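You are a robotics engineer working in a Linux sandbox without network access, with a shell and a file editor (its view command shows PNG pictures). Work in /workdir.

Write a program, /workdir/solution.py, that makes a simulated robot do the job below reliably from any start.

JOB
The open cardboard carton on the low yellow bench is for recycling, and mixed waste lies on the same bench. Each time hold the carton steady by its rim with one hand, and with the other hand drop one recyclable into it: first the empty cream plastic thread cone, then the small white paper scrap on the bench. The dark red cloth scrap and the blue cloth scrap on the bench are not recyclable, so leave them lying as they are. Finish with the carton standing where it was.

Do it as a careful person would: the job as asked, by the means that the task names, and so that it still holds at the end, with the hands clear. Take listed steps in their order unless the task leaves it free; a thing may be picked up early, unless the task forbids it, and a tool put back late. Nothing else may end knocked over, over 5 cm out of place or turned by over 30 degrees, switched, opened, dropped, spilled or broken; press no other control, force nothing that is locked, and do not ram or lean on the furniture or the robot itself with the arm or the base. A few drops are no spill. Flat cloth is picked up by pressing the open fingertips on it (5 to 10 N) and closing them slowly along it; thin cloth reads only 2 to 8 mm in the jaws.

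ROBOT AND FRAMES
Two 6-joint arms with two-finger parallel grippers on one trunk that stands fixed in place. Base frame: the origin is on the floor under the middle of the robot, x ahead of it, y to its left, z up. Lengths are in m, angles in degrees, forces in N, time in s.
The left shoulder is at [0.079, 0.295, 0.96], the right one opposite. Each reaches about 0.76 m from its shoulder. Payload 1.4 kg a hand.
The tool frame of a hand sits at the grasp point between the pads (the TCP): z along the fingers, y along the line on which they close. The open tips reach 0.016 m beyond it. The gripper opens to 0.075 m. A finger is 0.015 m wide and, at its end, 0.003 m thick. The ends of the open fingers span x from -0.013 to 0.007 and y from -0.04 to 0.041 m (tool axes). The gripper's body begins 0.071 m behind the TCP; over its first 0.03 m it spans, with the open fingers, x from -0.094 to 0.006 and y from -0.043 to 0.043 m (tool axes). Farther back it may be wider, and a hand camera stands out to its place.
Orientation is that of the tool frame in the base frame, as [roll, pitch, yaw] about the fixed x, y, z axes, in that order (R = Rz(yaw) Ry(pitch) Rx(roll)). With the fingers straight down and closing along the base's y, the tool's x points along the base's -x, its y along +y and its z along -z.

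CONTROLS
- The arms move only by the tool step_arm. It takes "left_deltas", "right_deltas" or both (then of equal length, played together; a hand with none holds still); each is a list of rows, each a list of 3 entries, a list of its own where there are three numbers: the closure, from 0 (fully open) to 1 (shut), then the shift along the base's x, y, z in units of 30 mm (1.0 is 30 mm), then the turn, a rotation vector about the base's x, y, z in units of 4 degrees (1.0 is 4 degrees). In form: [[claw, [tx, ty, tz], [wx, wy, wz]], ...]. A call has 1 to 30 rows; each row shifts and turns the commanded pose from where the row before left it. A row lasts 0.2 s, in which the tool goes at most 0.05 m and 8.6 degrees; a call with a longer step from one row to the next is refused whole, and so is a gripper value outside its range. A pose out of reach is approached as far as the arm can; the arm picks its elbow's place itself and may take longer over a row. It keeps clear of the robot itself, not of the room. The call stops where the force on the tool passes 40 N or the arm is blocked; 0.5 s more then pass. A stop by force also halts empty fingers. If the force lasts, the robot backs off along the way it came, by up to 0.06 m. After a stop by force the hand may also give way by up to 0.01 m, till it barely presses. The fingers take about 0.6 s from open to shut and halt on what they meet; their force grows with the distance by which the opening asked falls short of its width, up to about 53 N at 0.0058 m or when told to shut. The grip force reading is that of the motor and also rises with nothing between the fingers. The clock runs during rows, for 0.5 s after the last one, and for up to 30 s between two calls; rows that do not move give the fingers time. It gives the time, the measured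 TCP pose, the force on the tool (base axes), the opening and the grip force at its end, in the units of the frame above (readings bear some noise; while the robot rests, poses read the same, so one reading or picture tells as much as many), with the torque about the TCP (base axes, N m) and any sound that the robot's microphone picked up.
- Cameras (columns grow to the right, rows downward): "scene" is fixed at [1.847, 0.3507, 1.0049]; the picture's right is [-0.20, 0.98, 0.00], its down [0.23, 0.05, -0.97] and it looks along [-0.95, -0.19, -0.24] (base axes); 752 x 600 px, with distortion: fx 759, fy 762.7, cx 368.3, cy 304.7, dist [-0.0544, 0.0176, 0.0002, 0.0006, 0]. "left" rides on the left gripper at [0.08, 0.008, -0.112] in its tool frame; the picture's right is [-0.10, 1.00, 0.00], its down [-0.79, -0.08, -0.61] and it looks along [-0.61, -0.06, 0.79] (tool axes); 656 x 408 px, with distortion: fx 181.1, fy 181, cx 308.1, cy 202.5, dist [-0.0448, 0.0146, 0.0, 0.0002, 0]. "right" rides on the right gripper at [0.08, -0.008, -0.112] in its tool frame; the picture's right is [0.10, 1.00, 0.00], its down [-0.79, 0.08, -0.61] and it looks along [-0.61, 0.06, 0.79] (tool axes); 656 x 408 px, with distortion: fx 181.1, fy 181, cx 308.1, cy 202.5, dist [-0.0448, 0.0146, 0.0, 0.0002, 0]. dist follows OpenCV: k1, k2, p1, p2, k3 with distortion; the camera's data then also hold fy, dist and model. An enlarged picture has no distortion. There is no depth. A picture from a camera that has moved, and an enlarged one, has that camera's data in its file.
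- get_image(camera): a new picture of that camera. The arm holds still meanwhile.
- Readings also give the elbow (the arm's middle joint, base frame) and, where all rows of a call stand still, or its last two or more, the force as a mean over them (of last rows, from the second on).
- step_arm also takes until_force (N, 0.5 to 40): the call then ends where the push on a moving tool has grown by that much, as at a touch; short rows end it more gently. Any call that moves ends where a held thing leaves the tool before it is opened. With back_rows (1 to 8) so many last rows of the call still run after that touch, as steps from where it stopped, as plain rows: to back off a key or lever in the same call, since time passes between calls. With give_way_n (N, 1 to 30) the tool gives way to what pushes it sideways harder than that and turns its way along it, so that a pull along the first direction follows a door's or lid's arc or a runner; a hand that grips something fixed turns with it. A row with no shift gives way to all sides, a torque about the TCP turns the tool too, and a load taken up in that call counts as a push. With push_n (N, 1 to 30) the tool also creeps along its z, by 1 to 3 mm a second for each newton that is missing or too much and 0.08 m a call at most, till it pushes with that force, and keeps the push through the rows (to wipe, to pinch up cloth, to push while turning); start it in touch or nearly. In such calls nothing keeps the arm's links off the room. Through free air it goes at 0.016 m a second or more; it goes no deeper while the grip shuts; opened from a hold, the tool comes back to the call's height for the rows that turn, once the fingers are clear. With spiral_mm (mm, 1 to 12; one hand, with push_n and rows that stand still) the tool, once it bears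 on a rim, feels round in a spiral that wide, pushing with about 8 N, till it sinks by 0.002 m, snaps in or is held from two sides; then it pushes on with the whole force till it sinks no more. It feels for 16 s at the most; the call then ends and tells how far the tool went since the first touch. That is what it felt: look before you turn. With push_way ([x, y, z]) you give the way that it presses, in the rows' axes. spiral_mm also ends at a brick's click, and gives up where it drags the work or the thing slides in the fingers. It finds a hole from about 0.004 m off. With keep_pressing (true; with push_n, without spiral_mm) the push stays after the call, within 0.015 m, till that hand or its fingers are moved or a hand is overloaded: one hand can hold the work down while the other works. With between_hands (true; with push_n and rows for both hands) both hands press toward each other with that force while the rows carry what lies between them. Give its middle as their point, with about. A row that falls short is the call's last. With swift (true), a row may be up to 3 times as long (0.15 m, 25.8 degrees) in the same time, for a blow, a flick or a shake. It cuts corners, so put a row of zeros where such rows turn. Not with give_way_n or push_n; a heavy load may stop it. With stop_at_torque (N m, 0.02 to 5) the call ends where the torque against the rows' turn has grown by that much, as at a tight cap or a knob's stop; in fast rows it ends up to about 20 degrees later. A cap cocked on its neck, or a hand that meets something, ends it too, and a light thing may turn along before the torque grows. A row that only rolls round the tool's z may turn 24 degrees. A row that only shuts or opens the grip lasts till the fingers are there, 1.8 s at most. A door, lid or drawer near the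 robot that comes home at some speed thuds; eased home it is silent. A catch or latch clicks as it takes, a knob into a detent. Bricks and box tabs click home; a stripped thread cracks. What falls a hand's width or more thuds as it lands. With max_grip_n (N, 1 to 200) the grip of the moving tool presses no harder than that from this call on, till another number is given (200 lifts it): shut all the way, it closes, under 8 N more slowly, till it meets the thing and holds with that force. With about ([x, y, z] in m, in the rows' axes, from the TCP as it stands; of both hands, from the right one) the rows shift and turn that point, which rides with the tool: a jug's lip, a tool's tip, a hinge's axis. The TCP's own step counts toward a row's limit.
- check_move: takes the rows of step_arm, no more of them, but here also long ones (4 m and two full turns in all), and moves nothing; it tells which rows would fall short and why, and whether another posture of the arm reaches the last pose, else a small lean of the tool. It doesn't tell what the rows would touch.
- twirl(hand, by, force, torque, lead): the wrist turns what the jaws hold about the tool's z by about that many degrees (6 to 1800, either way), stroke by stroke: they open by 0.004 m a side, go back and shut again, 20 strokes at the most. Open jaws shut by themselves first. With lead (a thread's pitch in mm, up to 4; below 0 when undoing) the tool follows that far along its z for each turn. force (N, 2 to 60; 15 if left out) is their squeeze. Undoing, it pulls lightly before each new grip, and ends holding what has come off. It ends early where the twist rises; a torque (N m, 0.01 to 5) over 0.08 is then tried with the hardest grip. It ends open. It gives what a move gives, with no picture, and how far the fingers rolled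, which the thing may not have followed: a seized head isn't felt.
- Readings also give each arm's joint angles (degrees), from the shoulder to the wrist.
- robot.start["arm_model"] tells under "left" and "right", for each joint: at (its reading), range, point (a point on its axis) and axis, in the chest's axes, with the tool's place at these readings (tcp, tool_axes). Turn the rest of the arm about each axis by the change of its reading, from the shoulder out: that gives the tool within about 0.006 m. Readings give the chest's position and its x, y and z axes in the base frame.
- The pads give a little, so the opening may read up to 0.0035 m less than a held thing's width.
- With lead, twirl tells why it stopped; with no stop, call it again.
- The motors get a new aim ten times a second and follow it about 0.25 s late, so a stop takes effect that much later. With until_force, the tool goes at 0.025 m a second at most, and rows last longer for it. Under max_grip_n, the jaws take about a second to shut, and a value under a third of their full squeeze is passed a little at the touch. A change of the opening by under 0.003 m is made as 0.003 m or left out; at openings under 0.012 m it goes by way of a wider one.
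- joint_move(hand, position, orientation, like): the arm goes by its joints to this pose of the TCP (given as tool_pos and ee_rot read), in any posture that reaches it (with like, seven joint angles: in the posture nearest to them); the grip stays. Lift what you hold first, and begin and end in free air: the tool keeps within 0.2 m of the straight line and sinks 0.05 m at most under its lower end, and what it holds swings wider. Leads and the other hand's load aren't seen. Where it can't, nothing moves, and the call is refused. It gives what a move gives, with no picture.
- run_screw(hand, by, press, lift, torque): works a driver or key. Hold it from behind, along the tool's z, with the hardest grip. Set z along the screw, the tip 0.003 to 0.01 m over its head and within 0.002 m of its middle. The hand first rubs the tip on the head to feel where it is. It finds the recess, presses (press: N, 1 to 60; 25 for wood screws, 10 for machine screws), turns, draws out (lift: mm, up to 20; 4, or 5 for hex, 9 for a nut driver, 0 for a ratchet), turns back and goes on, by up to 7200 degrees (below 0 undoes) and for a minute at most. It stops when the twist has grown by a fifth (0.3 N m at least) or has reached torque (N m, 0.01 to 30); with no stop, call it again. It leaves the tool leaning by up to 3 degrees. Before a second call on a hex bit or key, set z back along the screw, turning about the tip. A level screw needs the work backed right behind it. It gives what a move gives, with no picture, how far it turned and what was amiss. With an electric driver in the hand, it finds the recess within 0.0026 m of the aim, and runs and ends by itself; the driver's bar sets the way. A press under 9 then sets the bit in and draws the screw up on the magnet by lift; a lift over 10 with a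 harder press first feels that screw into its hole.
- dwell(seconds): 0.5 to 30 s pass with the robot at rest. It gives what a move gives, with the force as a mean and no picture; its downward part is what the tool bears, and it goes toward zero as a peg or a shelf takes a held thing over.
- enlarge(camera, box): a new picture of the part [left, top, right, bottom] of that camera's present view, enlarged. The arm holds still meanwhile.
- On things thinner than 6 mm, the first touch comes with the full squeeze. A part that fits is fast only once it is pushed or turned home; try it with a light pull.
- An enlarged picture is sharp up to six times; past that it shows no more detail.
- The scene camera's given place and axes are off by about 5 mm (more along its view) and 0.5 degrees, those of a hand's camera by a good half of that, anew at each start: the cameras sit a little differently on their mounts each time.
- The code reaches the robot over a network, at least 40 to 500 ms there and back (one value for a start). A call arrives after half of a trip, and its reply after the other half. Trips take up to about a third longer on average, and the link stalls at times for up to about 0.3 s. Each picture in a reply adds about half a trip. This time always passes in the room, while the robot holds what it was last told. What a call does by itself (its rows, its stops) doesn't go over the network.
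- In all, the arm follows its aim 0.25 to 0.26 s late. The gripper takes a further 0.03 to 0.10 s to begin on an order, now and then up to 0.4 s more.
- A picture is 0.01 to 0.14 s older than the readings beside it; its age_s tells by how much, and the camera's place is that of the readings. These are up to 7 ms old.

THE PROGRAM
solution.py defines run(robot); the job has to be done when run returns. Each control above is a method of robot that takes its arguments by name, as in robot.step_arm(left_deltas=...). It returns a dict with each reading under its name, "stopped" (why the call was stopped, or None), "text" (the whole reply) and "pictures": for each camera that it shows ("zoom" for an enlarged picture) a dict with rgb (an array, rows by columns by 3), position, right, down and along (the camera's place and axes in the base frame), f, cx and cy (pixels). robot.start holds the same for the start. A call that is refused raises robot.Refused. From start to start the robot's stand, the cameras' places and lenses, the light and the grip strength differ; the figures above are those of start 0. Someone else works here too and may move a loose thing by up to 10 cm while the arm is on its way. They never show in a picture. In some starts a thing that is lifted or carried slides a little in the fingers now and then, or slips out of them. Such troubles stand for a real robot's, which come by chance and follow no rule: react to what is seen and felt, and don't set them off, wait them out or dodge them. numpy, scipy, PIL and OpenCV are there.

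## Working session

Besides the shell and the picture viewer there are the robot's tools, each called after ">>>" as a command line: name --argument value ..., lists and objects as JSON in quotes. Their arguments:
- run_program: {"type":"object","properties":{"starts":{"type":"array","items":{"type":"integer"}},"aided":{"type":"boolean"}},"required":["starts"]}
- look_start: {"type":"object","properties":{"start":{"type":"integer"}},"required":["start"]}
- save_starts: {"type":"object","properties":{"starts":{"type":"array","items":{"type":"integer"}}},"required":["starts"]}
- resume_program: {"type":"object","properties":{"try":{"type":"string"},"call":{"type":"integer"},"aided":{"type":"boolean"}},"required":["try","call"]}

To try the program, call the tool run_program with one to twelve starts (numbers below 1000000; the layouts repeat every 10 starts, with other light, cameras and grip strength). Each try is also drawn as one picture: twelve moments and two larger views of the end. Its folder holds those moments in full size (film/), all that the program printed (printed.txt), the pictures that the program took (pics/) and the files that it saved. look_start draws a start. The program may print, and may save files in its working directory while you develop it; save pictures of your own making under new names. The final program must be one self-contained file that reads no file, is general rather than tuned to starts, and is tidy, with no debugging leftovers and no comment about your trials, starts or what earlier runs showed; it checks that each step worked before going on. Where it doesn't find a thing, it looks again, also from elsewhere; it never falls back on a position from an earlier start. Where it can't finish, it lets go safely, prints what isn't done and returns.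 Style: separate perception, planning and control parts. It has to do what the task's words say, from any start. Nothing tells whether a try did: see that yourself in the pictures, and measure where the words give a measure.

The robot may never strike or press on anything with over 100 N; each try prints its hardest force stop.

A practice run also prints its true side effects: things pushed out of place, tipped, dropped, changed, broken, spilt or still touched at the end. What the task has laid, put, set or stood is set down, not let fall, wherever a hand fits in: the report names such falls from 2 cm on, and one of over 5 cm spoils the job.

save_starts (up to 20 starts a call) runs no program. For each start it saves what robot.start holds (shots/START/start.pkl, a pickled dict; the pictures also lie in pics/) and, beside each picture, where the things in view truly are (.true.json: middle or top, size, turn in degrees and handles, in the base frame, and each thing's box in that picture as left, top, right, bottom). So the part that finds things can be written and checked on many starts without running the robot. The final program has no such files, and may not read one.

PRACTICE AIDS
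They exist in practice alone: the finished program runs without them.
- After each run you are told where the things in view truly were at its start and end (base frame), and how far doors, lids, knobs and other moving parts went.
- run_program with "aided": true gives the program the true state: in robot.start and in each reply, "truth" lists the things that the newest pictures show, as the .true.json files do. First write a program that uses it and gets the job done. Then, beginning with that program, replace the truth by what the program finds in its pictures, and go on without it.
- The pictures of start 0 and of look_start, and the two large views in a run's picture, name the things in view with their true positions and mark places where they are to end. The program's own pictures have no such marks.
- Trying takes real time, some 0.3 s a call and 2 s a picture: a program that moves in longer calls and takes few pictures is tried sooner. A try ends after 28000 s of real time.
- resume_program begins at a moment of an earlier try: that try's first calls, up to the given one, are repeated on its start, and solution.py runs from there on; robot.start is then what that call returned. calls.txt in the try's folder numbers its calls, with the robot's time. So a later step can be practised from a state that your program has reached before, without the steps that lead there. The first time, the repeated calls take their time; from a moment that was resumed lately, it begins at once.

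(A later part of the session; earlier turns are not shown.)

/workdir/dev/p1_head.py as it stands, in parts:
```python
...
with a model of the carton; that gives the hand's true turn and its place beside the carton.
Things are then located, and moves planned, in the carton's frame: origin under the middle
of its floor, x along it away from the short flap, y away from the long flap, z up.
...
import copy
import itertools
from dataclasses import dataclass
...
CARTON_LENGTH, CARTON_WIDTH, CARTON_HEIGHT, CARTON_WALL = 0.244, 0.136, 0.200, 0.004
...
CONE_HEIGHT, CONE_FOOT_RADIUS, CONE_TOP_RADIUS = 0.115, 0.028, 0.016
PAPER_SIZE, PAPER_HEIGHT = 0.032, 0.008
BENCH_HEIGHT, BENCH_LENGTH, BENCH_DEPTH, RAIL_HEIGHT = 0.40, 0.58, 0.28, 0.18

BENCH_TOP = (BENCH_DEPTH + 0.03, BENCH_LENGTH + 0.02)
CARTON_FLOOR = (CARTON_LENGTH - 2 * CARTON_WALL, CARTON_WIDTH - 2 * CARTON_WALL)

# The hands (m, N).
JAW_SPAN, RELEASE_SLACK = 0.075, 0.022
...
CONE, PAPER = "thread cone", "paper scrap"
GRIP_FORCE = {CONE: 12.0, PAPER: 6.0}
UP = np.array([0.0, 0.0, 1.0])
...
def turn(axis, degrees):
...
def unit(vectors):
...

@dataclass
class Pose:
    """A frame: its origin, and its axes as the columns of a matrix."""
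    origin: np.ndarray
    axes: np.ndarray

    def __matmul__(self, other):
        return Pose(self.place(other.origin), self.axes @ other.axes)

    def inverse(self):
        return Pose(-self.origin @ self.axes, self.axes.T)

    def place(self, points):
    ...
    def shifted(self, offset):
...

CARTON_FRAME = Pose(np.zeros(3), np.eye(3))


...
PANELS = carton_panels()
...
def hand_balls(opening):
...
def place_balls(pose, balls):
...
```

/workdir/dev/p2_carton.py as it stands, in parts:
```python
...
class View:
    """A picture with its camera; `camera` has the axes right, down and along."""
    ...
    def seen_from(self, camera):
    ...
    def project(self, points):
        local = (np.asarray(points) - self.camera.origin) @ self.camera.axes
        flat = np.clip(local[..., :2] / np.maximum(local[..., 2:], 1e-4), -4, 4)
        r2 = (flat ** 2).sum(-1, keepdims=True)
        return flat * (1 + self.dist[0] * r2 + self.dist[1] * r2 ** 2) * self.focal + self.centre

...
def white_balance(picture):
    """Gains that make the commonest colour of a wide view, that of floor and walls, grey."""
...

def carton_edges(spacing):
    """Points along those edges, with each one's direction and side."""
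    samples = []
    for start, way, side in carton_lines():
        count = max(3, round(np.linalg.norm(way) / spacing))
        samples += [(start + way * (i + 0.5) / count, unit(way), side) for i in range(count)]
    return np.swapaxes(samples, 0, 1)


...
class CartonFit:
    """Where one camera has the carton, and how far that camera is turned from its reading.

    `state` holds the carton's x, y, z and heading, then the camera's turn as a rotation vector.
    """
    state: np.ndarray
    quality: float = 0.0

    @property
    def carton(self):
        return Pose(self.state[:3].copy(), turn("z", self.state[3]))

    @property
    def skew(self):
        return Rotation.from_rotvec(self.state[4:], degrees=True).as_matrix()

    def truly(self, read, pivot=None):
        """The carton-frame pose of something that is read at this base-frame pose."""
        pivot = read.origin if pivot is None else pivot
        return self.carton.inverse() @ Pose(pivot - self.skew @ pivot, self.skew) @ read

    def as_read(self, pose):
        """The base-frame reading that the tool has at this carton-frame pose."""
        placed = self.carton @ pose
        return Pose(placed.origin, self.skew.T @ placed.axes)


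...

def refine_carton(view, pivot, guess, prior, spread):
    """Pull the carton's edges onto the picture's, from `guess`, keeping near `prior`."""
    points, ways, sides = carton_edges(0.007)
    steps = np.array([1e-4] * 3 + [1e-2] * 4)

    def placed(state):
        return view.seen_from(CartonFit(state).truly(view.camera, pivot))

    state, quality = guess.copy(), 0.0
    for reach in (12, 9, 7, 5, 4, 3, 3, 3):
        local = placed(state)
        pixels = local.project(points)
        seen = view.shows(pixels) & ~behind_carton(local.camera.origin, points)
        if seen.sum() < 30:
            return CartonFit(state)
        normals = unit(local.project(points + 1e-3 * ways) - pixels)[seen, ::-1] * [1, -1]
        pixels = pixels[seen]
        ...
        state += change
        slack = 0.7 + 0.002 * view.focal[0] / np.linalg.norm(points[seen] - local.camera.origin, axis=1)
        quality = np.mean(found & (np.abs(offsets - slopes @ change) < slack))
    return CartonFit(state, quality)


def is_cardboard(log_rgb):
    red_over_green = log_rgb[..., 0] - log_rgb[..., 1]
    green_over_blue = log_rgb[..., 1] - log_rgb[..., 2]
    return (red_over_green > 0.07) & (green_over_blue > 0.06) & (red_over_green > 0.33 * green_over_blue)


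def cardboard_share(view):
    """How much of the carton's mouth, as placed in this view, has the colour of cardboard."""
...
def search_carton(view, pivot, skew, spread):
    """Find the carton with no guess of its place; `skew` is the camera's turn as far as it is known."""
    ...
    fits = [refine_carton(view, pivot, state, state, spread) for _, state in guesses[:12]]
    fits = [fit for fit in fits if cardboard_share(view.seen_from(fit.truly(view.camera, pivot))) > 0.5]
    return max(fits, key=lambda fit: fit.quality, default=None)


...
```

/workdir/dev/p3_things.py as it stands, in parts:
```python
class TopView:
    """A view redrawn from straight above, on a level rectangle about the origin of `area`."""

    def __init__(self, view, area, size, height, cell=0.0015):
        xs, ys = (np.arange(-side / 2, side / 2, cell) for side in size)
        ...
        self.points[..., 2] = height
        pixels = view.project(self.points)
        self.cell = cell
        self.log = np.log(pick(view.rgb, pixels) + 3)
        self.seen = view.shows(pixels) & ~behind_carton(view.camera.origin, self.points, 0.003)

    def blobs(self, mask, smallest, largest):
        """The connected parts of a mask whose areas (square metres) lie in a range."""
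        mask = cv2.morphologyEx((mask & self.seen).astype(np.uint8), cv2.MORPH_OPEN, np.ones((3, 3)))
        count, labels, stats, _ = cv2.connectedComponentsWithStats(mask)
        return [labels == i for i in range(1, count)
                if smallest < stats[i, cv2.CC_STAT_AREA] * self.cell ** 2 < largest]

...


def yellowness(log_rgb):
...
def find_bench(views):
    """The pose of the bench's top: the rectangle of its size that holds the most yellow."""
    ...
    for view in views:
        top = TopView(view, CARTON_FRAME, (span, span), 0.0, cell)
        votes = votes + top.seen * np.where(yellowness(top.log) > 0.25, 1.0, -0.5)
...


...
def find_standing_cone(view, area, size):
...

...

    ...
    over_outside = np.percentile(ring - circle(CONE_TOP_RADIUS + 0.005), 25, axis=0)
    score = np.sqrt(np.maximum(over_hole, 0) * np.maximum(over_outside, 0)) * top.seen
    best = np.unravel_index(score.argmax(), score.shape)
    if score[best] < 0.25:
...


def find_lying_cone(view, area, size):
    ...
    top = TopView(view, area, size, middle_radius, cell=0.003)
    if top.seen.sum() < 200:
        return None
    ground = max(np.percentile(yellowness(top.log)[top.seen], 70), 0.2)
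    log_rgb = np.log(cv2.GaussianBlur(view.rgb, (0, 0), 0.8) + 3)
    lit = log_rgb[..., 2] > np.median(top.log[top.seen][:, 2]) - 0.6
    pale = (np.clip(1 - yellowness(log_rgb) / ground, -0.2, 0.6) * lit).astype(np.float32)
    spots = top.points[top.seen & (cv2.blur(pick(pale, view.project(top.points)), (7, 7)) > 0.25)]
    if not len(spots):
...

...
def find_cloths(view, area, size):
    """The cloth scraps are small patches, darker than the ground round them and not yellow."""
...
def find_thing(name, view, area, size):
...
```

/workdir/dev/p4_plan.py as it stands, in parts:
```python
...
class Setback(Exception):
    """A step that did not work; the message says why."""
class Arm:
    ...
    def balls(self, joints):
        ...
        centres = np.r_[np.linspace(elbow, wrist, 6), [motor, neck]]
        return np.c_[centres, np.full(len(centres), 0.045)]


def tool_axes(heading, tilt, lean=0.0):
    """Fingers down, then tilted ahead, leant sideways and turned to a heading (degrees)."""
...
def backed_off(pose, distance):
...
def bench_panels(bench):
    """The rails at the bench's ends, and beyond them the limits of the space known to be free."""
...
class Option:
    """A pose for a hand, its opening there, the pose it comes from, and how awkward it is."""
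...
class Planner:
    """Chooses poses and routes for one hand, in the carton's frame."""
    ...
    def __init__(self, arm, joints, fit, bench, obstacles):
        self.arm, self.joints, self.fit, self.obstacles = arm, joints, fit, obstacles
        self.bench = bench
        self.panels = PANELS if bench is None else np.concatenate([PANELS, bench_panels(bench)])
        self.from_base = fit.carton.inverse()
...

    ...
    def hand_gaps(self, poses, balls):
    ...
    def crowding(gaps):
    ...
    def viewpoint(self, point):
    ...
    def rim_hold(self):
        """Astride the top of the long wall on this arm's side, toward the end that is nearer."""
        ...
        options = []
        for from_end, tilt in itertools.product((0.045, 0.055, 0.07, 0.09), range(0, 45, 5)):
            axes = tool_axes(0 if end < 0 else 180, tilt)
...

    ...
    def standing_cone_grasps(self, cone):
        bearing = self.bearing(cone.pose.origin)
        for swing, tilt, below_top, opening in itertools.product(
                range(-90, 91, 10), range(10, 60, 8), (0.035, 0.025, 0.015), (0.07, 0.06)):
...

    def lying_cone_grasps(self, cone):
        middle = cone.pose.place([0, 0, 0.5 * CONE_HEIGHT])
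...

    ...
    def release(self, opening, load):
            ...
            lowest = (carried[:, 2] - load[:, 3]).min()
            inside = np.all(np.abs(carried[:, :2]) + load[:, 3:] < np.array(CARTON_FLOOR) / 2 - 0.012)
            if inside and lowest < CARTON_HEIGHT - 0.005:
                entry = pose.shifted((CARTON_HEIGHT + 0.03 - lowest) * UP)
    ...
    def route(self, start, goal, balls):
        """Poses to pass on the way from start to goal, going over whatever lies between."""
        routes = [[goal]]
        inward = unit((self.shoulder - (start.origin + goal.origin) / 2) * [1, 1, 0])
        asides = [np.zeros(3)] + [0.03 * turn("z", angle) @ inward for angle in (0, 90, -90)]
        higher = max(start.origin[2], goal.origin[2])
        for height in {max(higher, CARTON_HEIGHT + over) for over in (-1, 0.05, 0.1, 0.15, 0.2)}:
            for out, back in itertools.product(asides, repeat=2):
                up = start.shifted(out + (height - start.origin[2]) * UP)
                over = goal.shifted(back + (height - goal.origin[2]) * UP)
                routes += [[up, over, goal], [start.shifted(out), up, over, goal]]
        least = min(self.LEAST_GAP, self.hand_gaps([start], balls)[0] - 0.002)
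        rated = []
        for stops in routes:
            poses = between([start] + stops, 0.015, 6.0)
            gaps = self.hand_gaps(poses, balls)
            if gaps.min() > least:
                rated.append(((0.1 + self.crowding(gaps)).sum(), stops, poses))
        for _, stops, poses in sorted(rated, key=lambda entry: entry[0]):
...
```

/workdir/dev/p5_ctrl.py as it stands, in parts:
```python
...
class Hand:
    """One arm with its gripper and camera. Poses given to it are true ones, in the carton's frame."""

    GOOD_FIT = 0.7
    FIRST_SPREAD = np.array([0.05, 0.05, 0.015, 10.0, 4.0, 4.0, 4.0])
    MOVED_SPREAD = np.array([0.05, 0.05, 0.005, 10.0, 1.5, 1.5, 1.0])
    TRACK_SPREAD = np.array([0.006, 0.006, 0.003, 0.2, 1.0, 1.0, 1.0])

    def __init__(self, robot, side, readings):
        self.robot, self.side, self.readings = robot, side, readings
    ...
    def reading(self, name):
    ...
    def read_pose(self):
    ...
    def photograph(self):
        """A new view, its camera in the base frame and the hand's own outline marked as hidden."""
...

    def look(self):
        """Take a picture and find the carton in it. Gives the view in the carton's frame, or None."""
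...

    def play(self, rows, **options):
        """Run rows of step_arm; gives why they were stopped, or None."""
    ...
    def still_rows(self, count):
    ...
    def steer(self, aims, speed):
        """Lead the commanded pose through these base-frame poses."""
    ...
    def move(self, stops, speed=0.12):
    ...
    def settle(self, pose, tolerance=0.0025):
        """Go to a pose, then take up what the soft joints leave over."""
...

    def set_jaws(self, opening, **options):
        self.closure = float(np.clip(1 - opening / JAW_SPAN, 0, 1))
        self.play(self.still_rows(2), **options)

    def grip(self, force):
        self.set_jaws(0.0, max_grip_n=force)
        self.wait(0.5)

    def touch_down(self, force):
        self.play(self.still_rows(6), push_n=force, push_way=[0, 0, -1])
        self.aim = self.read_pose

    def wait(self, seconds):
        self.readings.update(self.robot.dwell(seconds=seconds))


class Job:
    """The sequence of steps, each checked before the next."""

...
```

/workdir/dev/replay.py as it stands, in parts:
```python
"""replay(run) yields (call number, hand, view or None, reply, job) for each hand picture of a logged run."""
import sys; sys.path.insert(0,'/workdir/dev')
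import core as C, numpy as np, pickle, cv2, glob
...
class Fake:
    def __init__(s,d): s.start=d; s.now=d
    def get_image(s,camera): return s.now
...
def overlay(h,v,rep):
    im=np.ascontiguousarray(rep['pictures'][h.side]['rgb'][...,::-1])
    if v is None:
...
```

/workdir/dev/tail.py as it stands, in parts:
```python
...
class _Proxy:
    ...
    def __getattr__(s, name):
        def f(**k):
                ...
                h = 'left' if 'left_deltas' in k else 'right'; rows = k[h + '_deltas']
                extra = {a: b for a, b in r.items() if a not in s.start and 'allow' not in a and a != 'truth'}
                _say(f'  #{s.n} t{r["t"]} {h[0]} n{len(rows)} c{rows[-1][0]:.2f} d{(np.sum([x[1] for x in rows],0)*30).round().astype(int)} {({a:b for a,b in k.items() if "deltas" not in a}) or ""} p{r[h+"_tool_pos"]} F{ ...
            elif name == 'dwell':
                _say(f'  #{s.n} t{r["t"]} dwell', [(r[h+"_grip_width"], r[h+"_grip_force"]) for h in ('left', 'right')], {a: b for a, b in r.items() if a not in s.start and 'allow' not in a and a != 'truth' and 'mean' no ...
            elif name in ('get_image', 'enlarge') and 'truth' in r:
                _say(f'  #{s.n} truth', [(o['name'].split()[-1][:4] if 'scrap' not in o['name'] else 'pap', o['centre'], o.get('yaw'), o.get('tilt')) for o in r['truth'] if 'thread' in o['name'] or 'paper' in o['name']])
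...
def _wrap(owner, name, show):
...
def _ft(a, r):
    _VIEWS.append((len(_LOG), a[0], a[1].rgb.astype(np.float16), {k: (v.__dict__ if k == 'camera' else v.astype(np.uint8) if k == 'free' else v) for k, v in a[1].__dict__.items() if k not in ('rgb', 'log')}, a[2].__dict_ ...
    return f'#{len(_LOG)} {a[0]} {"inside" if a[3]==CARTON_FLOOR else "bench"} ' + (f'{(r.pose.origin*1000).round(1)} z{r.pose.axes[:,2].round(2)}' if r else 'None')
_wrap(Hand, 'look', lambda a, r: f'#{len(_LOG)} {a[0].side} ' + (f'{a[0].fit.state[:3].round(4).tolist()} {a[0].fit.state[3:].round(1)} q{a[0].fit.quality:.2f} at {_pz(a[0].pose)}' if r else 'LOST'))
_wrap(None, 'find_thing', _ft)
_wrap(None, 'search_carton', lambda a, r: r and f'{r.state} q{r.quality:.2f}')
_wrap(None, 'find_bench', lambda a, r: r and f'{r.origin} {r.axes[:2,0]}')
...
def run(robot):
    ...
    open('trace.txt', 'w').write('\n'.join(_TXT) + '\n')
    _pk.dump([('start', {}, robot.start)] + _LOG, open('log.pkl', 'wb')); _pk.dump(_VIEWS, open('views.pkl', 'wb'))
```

View /workdir/view/a.png

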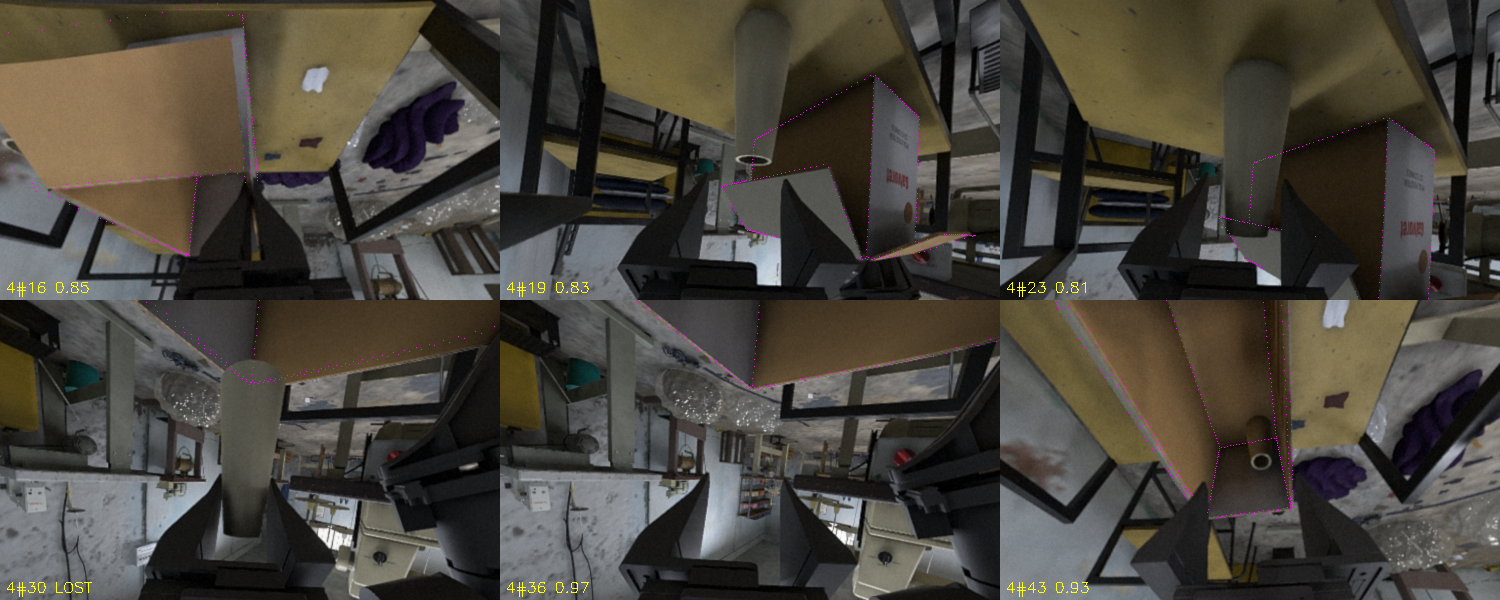

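```bash
cd /workdir; python3 - <<'E'
def sub(path,pairs):
    s=open(path).read()
    for a,b in pairs:
        assert a in s,(path,a)
        s=s.replace(a,b)
    open(path,'w').write(s)
open('dev/edit.py','w').write('''def sub(path,pairs):
    path='/workdir/dev/'+path
    s=open(path).read()
    for a,b in pairs:
        if isinstance(a,tuple):
            i=s.index(a[0]);j=s.index(a[1],i) if a[1] else len(s);s=s[:i]+b+s[j:]
        else:
            assert a in s,(path,a)
            s=s.replace(a,b)
    open(path,'w').write(s)
''')
import sys; sys.path.insert(0,'dev')
from edit import sub
sub('p1_head.py',[('''BENCH_TOP = (BENCH_DEPTH + 0.03, BENCH_LENGTH + 0.02)
CARTON_FLOOR = (CARTON_LENGTH - 2 * CARTON_WALL, CARTON_WIDTH - 2 * CARTON_WALL)
''',''),
('''CARTON_FRAME = Pose(np.zeros(3), np.eye(3))
''','''@dataclass
class Area:
    """A level rectangle about the origin of a pose."""
    pose: Pose
    size: tuple

    def holds(self, points, margin=0.0):
        return (np.abs(self.pose.inverse().place(points)[..., :2]) < np.array(self.size) / 2 + margin).all(-1)


CARTON_FLOOR = Area(Pose(np.zeros(3), np.eye(3)), (CARTON_LENGTH - 2 * CARTON_WALL, CARTON_WIDTH - 2 * CARTON_WALL))
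'''),
('GRIP_FORCE = {CONE: 12.0, PAPER: 6.0}','GRIP_FORCE = {CONE: 10.0, PAPER: 5.0}\nRIM_FORCE = 6.0')])
sub('p2_carton.py',[('''def is_cardboard''','''def track_carton(view, pivot, last, spread):
    """Find the carton near where it last was, from several starting guesses."""
    nudges = np.diag(spread)[[0, 1, 2, 4, 5]]
    guesses = last + np.concatenate([np.zeros((1, 7)), nudges, -nudges])
    fits = [refine_carton(view, pivot, guess, last, spread, reaches)
            for guess in guesses for reaches in (WIDE_REACHES, WIDE_REACHES[3:])]
    return max(fits, key=lambda fit: fit.closeness - 0.004 * (((fit.state - last) / spread) ** 2).sum())


def is_cardboard'''),
('def refine_carton(view, pivot, guess, prior, spread):','WIDE_REACHES = (12, 9, 7, 5, 4, 3, 3, 3)\n\n\ndef refine_carton(view, pivot, guess, prior, spread, reaches=WIDE_REACHES):'),
('for reach in (12, 9, 7, 5, 4, 3, 3, 3):','for reach in reaches:'),
('state, quality = guess.copy(), 0.0','state = guess.copy()'),
(('        slack = 0.7','\n\ndef '),'''    slack = 0.7 + 0.002 * view.focal[0] / np.linalg.norm(points[seen] - local.camera.origin, axis=1)
    misses = np.where(found, np.abs(offsets - slopes @ change) / slack, np.inf)
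    return CartonFit(state, np.mean(misses < 1), np.mean(np.exp(-2 * misses ** 2)))
'''),
('    quality: float = 0.0\n','    quality: float = 0.0\n    closeness: float = 0.0\n'),
('''as a rotation vector.
    """''','''as a rotation vector.
    `quality` is the share of the carton's edges that the picture has, `closeness` how well they match.
    """'''),
('def carton_edges(spacing):','@functools.cache\ndef carton_edges(spacing):')])
sub('p1_head.py',[('import itertools','import functools\nimport itertools')])
sub('p3_things.py',[(('    """A view redrawn','        pixels = view.project(self.points)'),'''    """An area and a border round it, redrawn from straight above as if all lay at one height."""

    def __init__(self, view, area, height, cell=0.0015):
        xs, ys = (np.arange(-side / 2 - 0.03, side / 2 + 0.03, cell) for side in area.size)
        self.points = area.pose.place(np.stack(np.broadcast_arrays(xs[:, None], ys, 0.0), axis=-1))
        self.points[..., 2] = height
'''),
('''self.points, 0.003)
''','''self.points, 0.003)
        if area is CARTON_FLOOR:
            self.seen &= area.holds(self.points)
        else:
            self.seen &= ~CARTON_FLOOR.holds(self.points, CARTON_WALL)
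        self.within = self.seen & area.holds(self.points, 0.005)
'''),
('''        return [labels == i for i in range(1, count)
                if smallest < stats[i, cv2.CC_STAT_AREA] * self.cell ** 2 < largest]''','''        blobs = [labels == i for i in range(1, count)
                 if smallest < stats[i, cv2.CC_STAT_AREA] * self.cell ** 2 < largest]
        return [blob for blob in blobs if self.within[blob].mean() > 0.5]'''),
('TopView(view, CARTON_FRAME, (span, span), 0.0, cell)','TopView(view, Area(CARTON_FLOOR.pose, (span, span)), 0.0, cell)'),
('area, size','area'),
('* top.seen\n    best','* top.within\n    best'),
('if top.seen.sum() < 200','if top.within.sum() < 200'),('yellowness(top.log)[top.seen]','yellowness(top.log)[top.within]'),('top.log[top.seen]','top.log[top.within]'),('top.points[top.seen &','top.points[top.within &')])
sub('p4_plan.py',[('np.full(len(centres), 0.045)]','[0.04] * 5 + [0.047, 0.04, 0.037]]'),
('(0.045, 0.055, 0.07, 0.09)','(0.036, 0.045, 0.06, 0.08)'),
('''            inside = np.all(np.abs(carried[:, :2]) + load[:, 3:] < np.array(CARTON_FLOOR) / 2 - 0.012)
            if inside and''','''            if CARTON_FLOOR.holds(carried, -0.015 - load[:, 3:]).all() and'''),
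(('        for swing, tilt, below_top, opening','    def lying_cone'),'''        for swing, tilt, lean, below_top, opening in itertools.product(
                range(-90, 91, 15), range(10, 55, 7), (0, -5, 5), (0.035, 0.027, 0.018), (0.07, 0.06)):
            axes = tool_axes(bearing + swing, tilt, lean)
            pose = Pose(cone.pose.origin + (CONE_HEIGHT - below_top) * UP + 0.002 * axes[:, 0], axes)
            cost = (abs(swing) / 120 + ((tilt - 31) / 14) ** 2 + abs(lean) / 6 + (0.035 - below_top) / 0.01
                    + (0.07 - opening) / 0.02)
            yield Option(pose, opening, backed_off(pose, 0.025).shifted(0.06 * UP), cost)

'''),
(('        routes = [[goal]]','        least = min'),'''        routes = [[goal]]
        inward = unit((self.shoulder - (start.origin + goal.origin) / 2) * [1, 1, 0])
        asides = [np.zeros(3)] + [0.03 * turn("z", angle) @ inward for angle in (0, 90, -90)]
        higher = max(start.origin[2], goal.origin[2])
        heights = {higher, higher + 0.02} | {max(higher, CARTON_HEIGHT + over) for over in (0.05, 0.11, 0.18)}
        for height, out, back in itertools.product(sorted(heights), asides, asides):
            up = start.shifted(out + (height - start.origin[2]) * UP)
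            over = goal.shifted(back + (height - goal.origin[2]) * UP)
            if out.any():
                routes += [[up, over, goal], [start.shifted(out), up, over, goal]]
            else:
                routes += [[Pose(up.origin, axes), over, goal] for axes in (start.axes, goal.axes)]
'''),
('(0.1 + self.crowding(gaps))','(0.5 + self.crowding(gaps))'),
('        self.bench = bench\n',''),
('PANELS if bench is None else np.concatenate([PANELS, bench_panels(bench)])','np.concatenate([PANELS, bench_panels(bench)])')])
sub('p5_ctrl.py',[(('    GOOD_FIT','    def __init__'),'''    FIRST_SPREAD = np.array([0.05, 0.05, 0.015, 10.0, 4.0, 4.0, 4.0])
    MOVED_SPREAD = np.array([0.05, 0.05, 0.008, 10.0, 2.0, 2.0, 1.0])
    TRACK_SPREAD = np.array([0.006, 0.006, 0.004, 0.2, 1.2, 1.2, 1.2])

'''),
(('    def look(self)','    def play'),'''    def look(self, search=False):
        """Take a picture and find the carton in it. Gives the view in the carton's frame, or None."""
        view, pivot = self.photograph(), self.read_pose.origin
        if self.fit is None:
            fit = search_carton(view, pivot, np.zeros(3), self.FIRST_SPREAD)
        else:
            fit = track_carton(view, pivot, self.fit.state, self.TRACK_SPREAD)
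            if fit.quality < GOOD_FIT and search:
                fit = search_carton(view, pivot, self.fit.state[4:], self.MOVED_SPREAD)
        if fit is None or fit.quality < FAIR_FIT:
            return None
        self.fit = fit
        return view.seen_from(fit.truly(view.camera, pivot))

'''),
(('    def set_jaws','    def touch_down'),'''    def set_jaws(self, opening, **options):
        closure = float(np.clip(1 - opening / JAW_SPAN, 0, 1))
        if closure != self.closure:
            self.closure = closure
            self.play(self.still_rows(2), **options)

    def grip(self, force):
        """Close gently; stopping short of shut keeps the first touch light on thin card."""
        self.set_jaws(0.002, max_grip_n=force)
        self.wait(0.5)

    def grips(self, thinnest, thickest):
        return thinnest < self.opening < thickest and self.reading("grip_force") > 1.5

'''),
(('class Job:',None),'')])
sub('p2_carton.py',[('WIDE_REACHES = (12','GOOD_FIT, FAIR_FIT = 0.74, 0.6\nWIDE_REACHES = (12'),
('''    fits = [fit for fit in fits if cardboard_share(view.seen_from(fit.truly(view.camera, pivot))) > 0.5]''','''    fits = [fit for fit in fits
            if fit.quality >= GOOD_FIT and cardboard_share(view.seen_from(fit.truly(view.camera, pivot))) > 0.5]'''),
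('key=lambda fit: fit.quality, default','key=lambda fit: fit.closeness, default'),
("(red_over_green > 0.07) & (green_over_blue > 0.06) & (red_over_green > 0.33 * green_over_blue)","(red_over_green > 0.07) & (green_over_blue > 0.06) & (red_over_green > 0.3 * green_over_blue)")])
E
cat > dev/p6_job.py <<'E'
class Overview:
    """The fixed camera, which tells whether the carton has moved."""

    FIRST_SPREAD = np.array([0.05, 0.05, 0.015, 10.0, 0.5, 0.5, 0.5])
    TRACK_SPREAD = np.array([0.02, 0.02, 0.0002, 5.0, 0.01, 0.01, 0.01])

    def __init__(self, robot):
        self.robot = robot
        picture = robot.start["pictures"]["scene"]
        self.gains = white_balance(picture)
        view = View(picture, self.gains)
        self.first = self.fit = search_carton(view, view.camera.origin, np.zeros(3), self.FIRST_SPREAD)

    def carton_change(self):
        """The change of the carton's x, y, z and heading since the last look; zero if it can't be seen."""
        if self.fit is None:
            return np.zeros(4)
        view = View(self.robot.get_image(camera="scene")["pictures"]["scene"], self.gains)
        last = self.fit.state
        fit = track_carton(view, view.camera.origin, last, self.TRACK_SPREAD)
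        if fit.quality < GOOD_FIT:
            fit = search_carton(view, view.camera.origin, last[4:], self.FIRST_SPREAD)
        self.fit = fit or self.fit
        return (self.fit.state - last)[:4]


class Job:
    """The sequence of steps, each checked before the next."""

    ATTEMPTS = 7
    GRIP_WIDTHS = {CONE: (0.026, 0.062), PAPER: (0.003, 0.05)}
    RIM_WIDTHS = (0.0015, 0.04)
    NO_LOAD = np.zeros((0, 4))

    # Places to look from, for a hand on the carton's +y side; the other hand mirrors them.
    PARKED = (-0.07, 0.17, 0.34)
    OVER_BENCH = (PARKED, (0.04, 0.19, 0.30), (-0.1, 0.2, 0.25))
    OVER_CARTON = ((-0.01, 0.02, 0.28), (0.08, 0.0, 0.3), (-0.05, -0.02, 0.34))

    def __init__(self, robot):
        readings = dict(robot.start)
        self.hands = [Hand(robot, side, readings) for side in ("left", "right")]
        self.overview = Overview(robot)
        self.bench = None
        self.holder = None
        self.to_do = [CONE, PAPER]

    def other(self, hand):
        return self.hands[1 - self.hands.index(hand)]

    def side_of(self, hand):
        """1 for the hand on the carton's +y side, -1 for the other."""
        offset = hand.arm.points[0] - self.other(hand).arm.points[0]
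        return np.sign(offset @ hand.fit.carton.axes[:, 1])

    def bench_top(self, hand):
        return Area(hand.fit.carton.inverse() @ self.bench, (BENCH_DEPTH, BENCH_LENGTH))

    def planner(self, hand, things=()):
        other_arm = place_balls(hand.fit.carton.inverse(), self.other(hand).balls) + [0, 0, 0, 0.005]
        obstacles = np.concatenate([other_arm] + [thing.balls for thing in things])
        return Planner(hand.arm, hand.joints, hand.fit, self.bench_top(hand).pose, obstacles)

    def travel(self, hand, goal, things=(), load=NO_LOAD):
        balls = np.concatenate([hand_balls(hand.opening), load])
        hand.move(self.planner(hand, things).route(hand.pose, goal, balls))

    def go_to_lookout(self, hand, place):
        goal = self.planner(hand).viewpoint(np.array(place) * [1, self.side_of(hand), 1])
        if np.linalg.norm(goal.origin - hand.pose.origin) > 0.025:
            self.travel(hand, goal)
        hand.set_jaws(JAW_SPAN)

    def look(self, hand, search=False):
        view = hand.look(search)
        if view is None and self.carton_moved():
            view = hand.look(search)
        return view

    def carton_moved(self):
        """Check with the fixed camera; if the carton has moved, both hands take that over."""
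        change = self.overview.carton_change()
        moved = np.linalg.norm(change[:2]) > 0.012 or abs(change[3]) > 3
        if moved:
            for hand in self.hands:
                hand.fit.state[:4] += change
        return moved

    def survey(self):
        """Find the carton with each hand, and the bench round it."""
        views = []
        for hand in self.hands:
            inward = -np.sign(hand.arm.points[0][1])
            view = hand.look()
            for offset in ((0.06, 0, 0), (0.06, -0.05 * inward, 0.03), (-0.04, 0, 0.03)):
                if view is None:
                    hand.steer([hand.home.shifted(offset)], 0.1)
                    view = hand.look()
            if view is None:
                raise Setback(f"the {hand.side} camera does not find the carton")
            if self.overview.fit is not None:
                excess = hand.fit.state[3] - self.overview.fit.state[3]
                hand.fit.state[[3, 6]] -= excess if abs(excess) < 10 else 0
            views.append(view)
        bench = find_bench(views) or find_bench([view for view in map(self.look, self.hands) if view] + views)
        if bench is None:
            raise Setback("the bench is not found")
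        self.bench = self.hands[0].fit.carton @ bench

    def search(self, name, first_hand, areas):
        """Look for a thing from one place after another, "on the bench" or "in the carton"."""
        hands = (first_hand, self.other(first_hand))
        for round_, area in itertools.product(range(len(self.OVER_BENCH)), areas):
            inside = area == "in the carton"
            for hand in hands[::-1] if inside else hands:
                if inside:
                    self.park(self.other(hand))
                if hand is self.holder:
                    self.let_go_of_rim()
                self.go_to_lookout(hand, (self.OVER_CARTON if inside else self.OVER_BENCH)[round_])
                view = self.look(hand, search=True)
                thing = view and find_thing(name, view, CARTON_FLOOR if inside else self.bench_top(hand))
                if inside:
                    self.park(hand)
                if thing:
                    return thing
        return None

    def park(self, hand):
        if hand is self.holder:
            self.let_go_of_rim()
        self.go_to_lookout(hand, self.PARKED)

    def hold_rim(self, hand):
        if hand is self.holder and hand.grips(*self.RIM_WIDTHS):
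            return
        if self.holder:
            self.park(self.holder)
        for _ in range(3):
            hold = self.planner(hand).rim_hold()
            hand.set_jaws(hold.opening)
            self.travel(hand, hold.entry)
            if not self.carton_moved():
                break
        if self.look(hand) is None:
            raise Setback("the carton's rim is not seen where it should be")
        self.holder = hand
        hand.move([hold.entry])
        hand.settle(hold.pose, 0.004)
        if self.look(hand) is None or np.linalg.norm(hand.pose.origin - hold.pose.origin) > 0.02:
            self.let_go_of_rim()
            raise Setback("the fingers are not astride the rim")
        hand.settle(hold.pose, 0.002)
        hand.grip(RIM_FORCE)
        if not hand.grips(*self.RIM_WIDTHS):
            self.let_go_of_rim()
            raise Setback("the fingers missed the rim")

    def let_go_of_rim(self):
        hand, self.holder = self.holder, None
        hand.set_jaws(0.055)
        hand.move([hand.pose.shifted(0.06 * UP)], 0.06)

    def reach_for(self, hand, thing):
        """Bring the open hand before the thing, following it if it is moved meanwhile."""
        cloths = []
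        for _ in range(4):
            grasp = self.planner(hand, cloths).grasp(thing)
            hand.set_jaws(grasp.opening)
            self.travel(hand, grasp.entry, [thing])
            view = self.look(hand)
            seen = view and find_thing(thing.name, view, self.bench_top(hand))
            if not seen:
                raise Setback(f"the {thing.name} is no longer seen where it was")
            cloths = find_cloths(view, self.bench_top(hand))
            shift = seen.middle - thing.middle
            pose = grasp.pose.shifted(shift)
            same_way = seen.pose.axes[:, 2] @ thing.pose.axes[:, 2] > 0.96
            clear = self.planner(hand, cloths).hand_gaps([pose], hand_balls(grasp.opening))[0] > 0
            if np.linalg.norm(shift) < 0.012 and same_way and clear:
                hand.move([grasp.entry.shifted(shift)])
                return seen, pose
            thing = seen
        raise Setback(f"the {thing.name} does not stay in one place")

    def pick_up(self, hand, thing):
        """Take the thing off the bench. Gives it as balls in the tool frame."""
        thing, pose = self.reach_for(hand, thing)
        if thing.name == PAPER:
            hand.settle(pose.shifted(0.015 * UP), 0.005)
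            view = self.look(hand)
            seen = view and find_thing(PAPER, view, self.bench_top(hand))
            if not seen or np.linalg.norm(seen.middle - thing.middle) > 0.015:
                raise Setback("the paper scrap is not under the fingers")
            hand.settle(pose.shifted(seen.middle - thing.middle + 0.007 * UP))
            hand.touch_down(3.0)
            thing = seen
        else:
            hand.settle(pose)
        hand.grip(GRIP_FORCE[thing.name])
        load = place_balls(hand.pose.inverse(), thing.balls)
        self.pick_pose = hand.pose
        if hand.grips(*self.GRIP_WIDTHS[thing.name]):
            hand.move([hand.pose.shifted(0.03 * UP)], 0.05)
        if not hand.grips(*self.GRIP_WIDTHS[thing.name]):
            raise Setback(f"the {thing.name} is not in the fingers")
        return load

    def drop_in(self, hand, name, load):
        release = self.planner(hand).release(hand.opening, load)
        self.travel(hand, release.entry, load=load)
        hand.settle(release.pose, 0.006)
        if not hand.grips(*self.GRIP_WIDTHS[name]):
            raise Setback(f"the {name} has left the fingers")
        if not self.holder.grips(*self.RIM_WIDTHS):
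            raise Setback("the rim has left the fingers")
        hand.set_jaws(hand.opening + RELEASE_SLACK)
        hand.wait(1.5)
        hand.move([release.entry])

    def free_hand(self, hand, name):
        """After a setback: put back what the hand still holds, open it and lift it clear."""
        hand.wait(1.0)
        if hand.grips(*self.GRIP_WIDTHS[name]):
            self.travel(hand, self.pick_pose.shifted(0.03 * UP), load=self.load)
            hand.settle(self.pick_pose, 0.004)
        if hand.pose.origin[2] < CONE_HEIGHT:
            hand.set_jaws(max(hand.opening, 0.058))
            hand.move([hand.pose.shifted(0.05 * UP)], 0.06)

    def recycle(self, name):
        picker = self.hands[name == CONE]
        areas, dropped = ["on the bench"], False
        for _ in range(self.ATTEMPTS):
            thing = self.search(name, picker, areas)
            if thing is None:
                if not dropped:
                    raise Setback(f"the {name} is not found")
                print(f"The {name} was let go inside the carton's mouth, but is not seen on its floor.")
                return
            if CARTON_FLOOR.holds(thing.middle):
                return
            picker = max(self.hands, key=lambda hand: self.side_of(hand) * thing.middle[1])
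            dropped = False
            try:
                self.hold_rim(self.other(picker))
                self.load = self.pick_up(picker, thing)
                areas = ["on the bench", "in the carton"]
                self.drop_in(picker, name, self.load)
                areas, dropped = ["in the carton", "on the bench"], True
            except Setback as setback:
                print(f"Trying again: {setback}.")
                self.free_hand(picker, name)
        raise Setback(f"the {name} could not be brought into the carton")

    def run(self):
        self.survey()
        while self.to_do:
            self.recycle(self.to_do[0])
            self.to_do.pop(0)
        for hand in self.hands:
            self.park(hand)
        self.carton_moved()


def run(robot):
    Job(robot).run()
E
python3 - <<'E'
import sys; sys.path.insert(0,'/workdir/dev')
from edit import sub
sub('p3_things.py',[('''    @property
    def balls(self):''','''    @property
    def middle(self):
        return self.pose.place([0, 0, (CONE_HEIGHT if self.name == CONE else PAPER_HEIGHT) / 2])

    @property
    def balls(self):''')])
sub('tail.py',[(('    _VIEWS.append','    return f'),''),('a[3]==CARTON_FLOOR','a[2] is CARTON_FLOOR'),("; _pk.dump(_VIEWS, open('views.pkl', 'wb'))",''),("and a != 'truth'}\n","and a != 'truth' and 'mean' not in a}\n"),
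("_wrap(None, 'find_thing', _ft)","_wrap(None, 'find_thing', _ft)\n_wrap(Overview, 'carton_change', lambda a, r: f'{(r*[1000,1000,1000,1]).round(1)} q{a[0].fit and a[0].fit.quality:.2f}')")])
E
dev/build.sh; python3 - <<'E'
import sys; sys.path.insert(0,'/workdir/dev')
from replay import *
from lib import load
j=C.Job(Fake(load(11)));h=j.hands[1]
o=C.refine_carton
def r(*a):
    f=o(*a);print(a[2][[0,1,3]],round(f.quality,2),round(C.cardboard_share(a[0].seen_from(f.truly(a[0].camera,a[1]))),2),end='; ');return f
C.refine_carton=r;print(h.gains,h.look())
E
```

```text
[  0.678   0.496 126.   ] 0.58 0.0; [   0.882    0.484 -174.   ] 0.51 0.12; [  0.666   0.496 162.   ] 0.54 0.0; [   0.822    0.496 -144.   ] 0.63 0.12; [   0.882    0.496 -174.   ] 0.55 0.12; [   0.87     0.496 -156.   ] 0.57 0.19; [  0.678   0.496 114.   ] 0.64 0.0; [   0.858    0.472 -144.   ] 0.59 0.12; [   0.87     0.484 -174.   ] 0.6 0.15; [   0.87     0.484 -150.   ] 0.51 0.17; [  0.678   0.496 174.   ] 0.62 0.0; [   0.894    0.496 -168.   ] 0.55 0.1; [0.993 0.995 1.007] None
```

>>> run_program --starts '[4]' --aided true

```text
start 4: the program ran to its end; ended at 119 s after 76 calls; force stops 0; side effects: none; picture: runs/005_start4/film.png
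truly, at the start (base frame, m): open thread carton middle [0.522, 0.028, 0.501], turned -84.0 degrees; empty thread cone middle [0.48, -0.13, 0.457], turned -90.0 degrees; paper scrap middle [0.47, 0.22, 0.404], turned -90.0 degrees; cloth scrap middle [0.59, 0.25, 0.403], turned -90.0 degrees; cloth scrap middle [0.629, 0.18, 0.403], turned -90.0 degrees; coverstitch machine power switch middle [0.45, 0.39, 0.639], turned to 0.0 degrees (shut 0.0, open 90.0); coverstitch machine looper cover middle [0.29, 0.478, 0.772], turned to 0.0 degrees (shut 0.0, open 85.0); coverstitch machine stitch dial middle [0.42, 0.5, 0.88], turned to 70.0 degrees (shut 0.0, open 140.0); coverstitch machine third tension knob middle [0.36, 0.509, 0.999], turned to 90.0 degrees (shut 0.0, open 180.0); coverstitch machine second tension knob middle [0.31, 0.509, 1.002], turned to 90.0 degrees (shut 0.0, open 180.0); coverstitch machine first tension knob middle [0.26, 0.509, 1.005], turned to 90.0 degrees (shut 0.0, open 180.0); coverstitch machine hand wheel middle [0.497, 0.57, 0.93], turned to -0.0 degrees (shut 0.0, open 360.0); coverstitch machine needle bar middle [0.17, 0.55, 0.886], slid to 0.0 (shut 0.0, open 0.024); coverstitch machine presser foot middle [0.17, 0.565, 0.863], slid to 0.012 (shut 0.0, open 0.012)
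truly, at the end (base frame, m): open thread carton middle [0.521, 0.032, 0.501], turned -85.0 degrees; empty thread cone middle [0.611, 0.066, 0.461], turned -69.0 degrees; paper scrap middle [0.574, 0.099, 0.408], turned -100.0 degrees; cloth scrap middle [0.59, 0.25, 0.403], turned -90.0 degrees; cloth scrap middle [0.629, 0.18, 0.403], turned -90.0 degrees; coverstitch machine power switch middle [0.45, 0.39, 0.639], turned to 0.0 degrees (shut 0.0, open 90.0); coverstitch machine looper cover middle [0.29, 0.478, 0.772], turned to 0.0 degrees (shut 0.0, open 85.0); coverstitch machine stitch dial middle [0.42, 0.5, 0.88], turned to 70.0 degrees (shut 0.0, open 140.0); coverstitch machine hand wheel middle [0.497, 0.57, 0.93], turned to -0.0 degrees (shut 0.0, open 360.0); coverstitch machine third tension knob middle [0.36, 0.509, 0.999], turned to 90.0 degrees (shut 0.0, open 180.0); coverstitch machine second tension knob middle [0.31, 0.509, 1.002], turned to 90.0 degrees (shut 0.0, open 180.0); bundle bench middle [0.545, 0.035, 0.29], turned -90.0 degrees; coverstitch machine first tension knob middle [0.26, 0.509, 1.005], turned to 90.0 degrees (shut 0.0, open 180.0)
truly, parts that move: coverstitch machine power switch turns from 0 (shut) to 90 (open) degrees: 0 at the start, 0 to 0 on the way, 0 at the end; coverstitch machine looper cover turns from 0 (shut) to 85 (open) degrees: 0 at the start, 0 to 0 on the way, 0 at the end; coverstitch machine stitch dial turns from 0 (shut) to 140 (open) degrees: 70 at the start, 70 to 70 on the way, 70 at the end; coverstitch machine third tension knob turns from 0 (shut) to 180 (open) degrees: 90 at the start, 90 to 90 on the way, 90 at the end; coverstitch machine second tension knob turns from 0 (shut) to 180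 (open) degrees: 90 at the start, 90 to 90 on the way, 90 at the end; coverstitch machine first tension knob turns from 0 (shut) to 180 (open) degrees: 90 at the start, 90 to 90 on the way, 90 at the end; coverstitch machine hand wheel turns from 0 (shut) to 360 (open) degrees: -0 at the start, -0 to -0 on the way, -0 at the end; coverstitch machine needle bar slides from 0 (shut) to 24 (open) mm: 0 at the start, 0 to 0 on the way, 0 at the end
```

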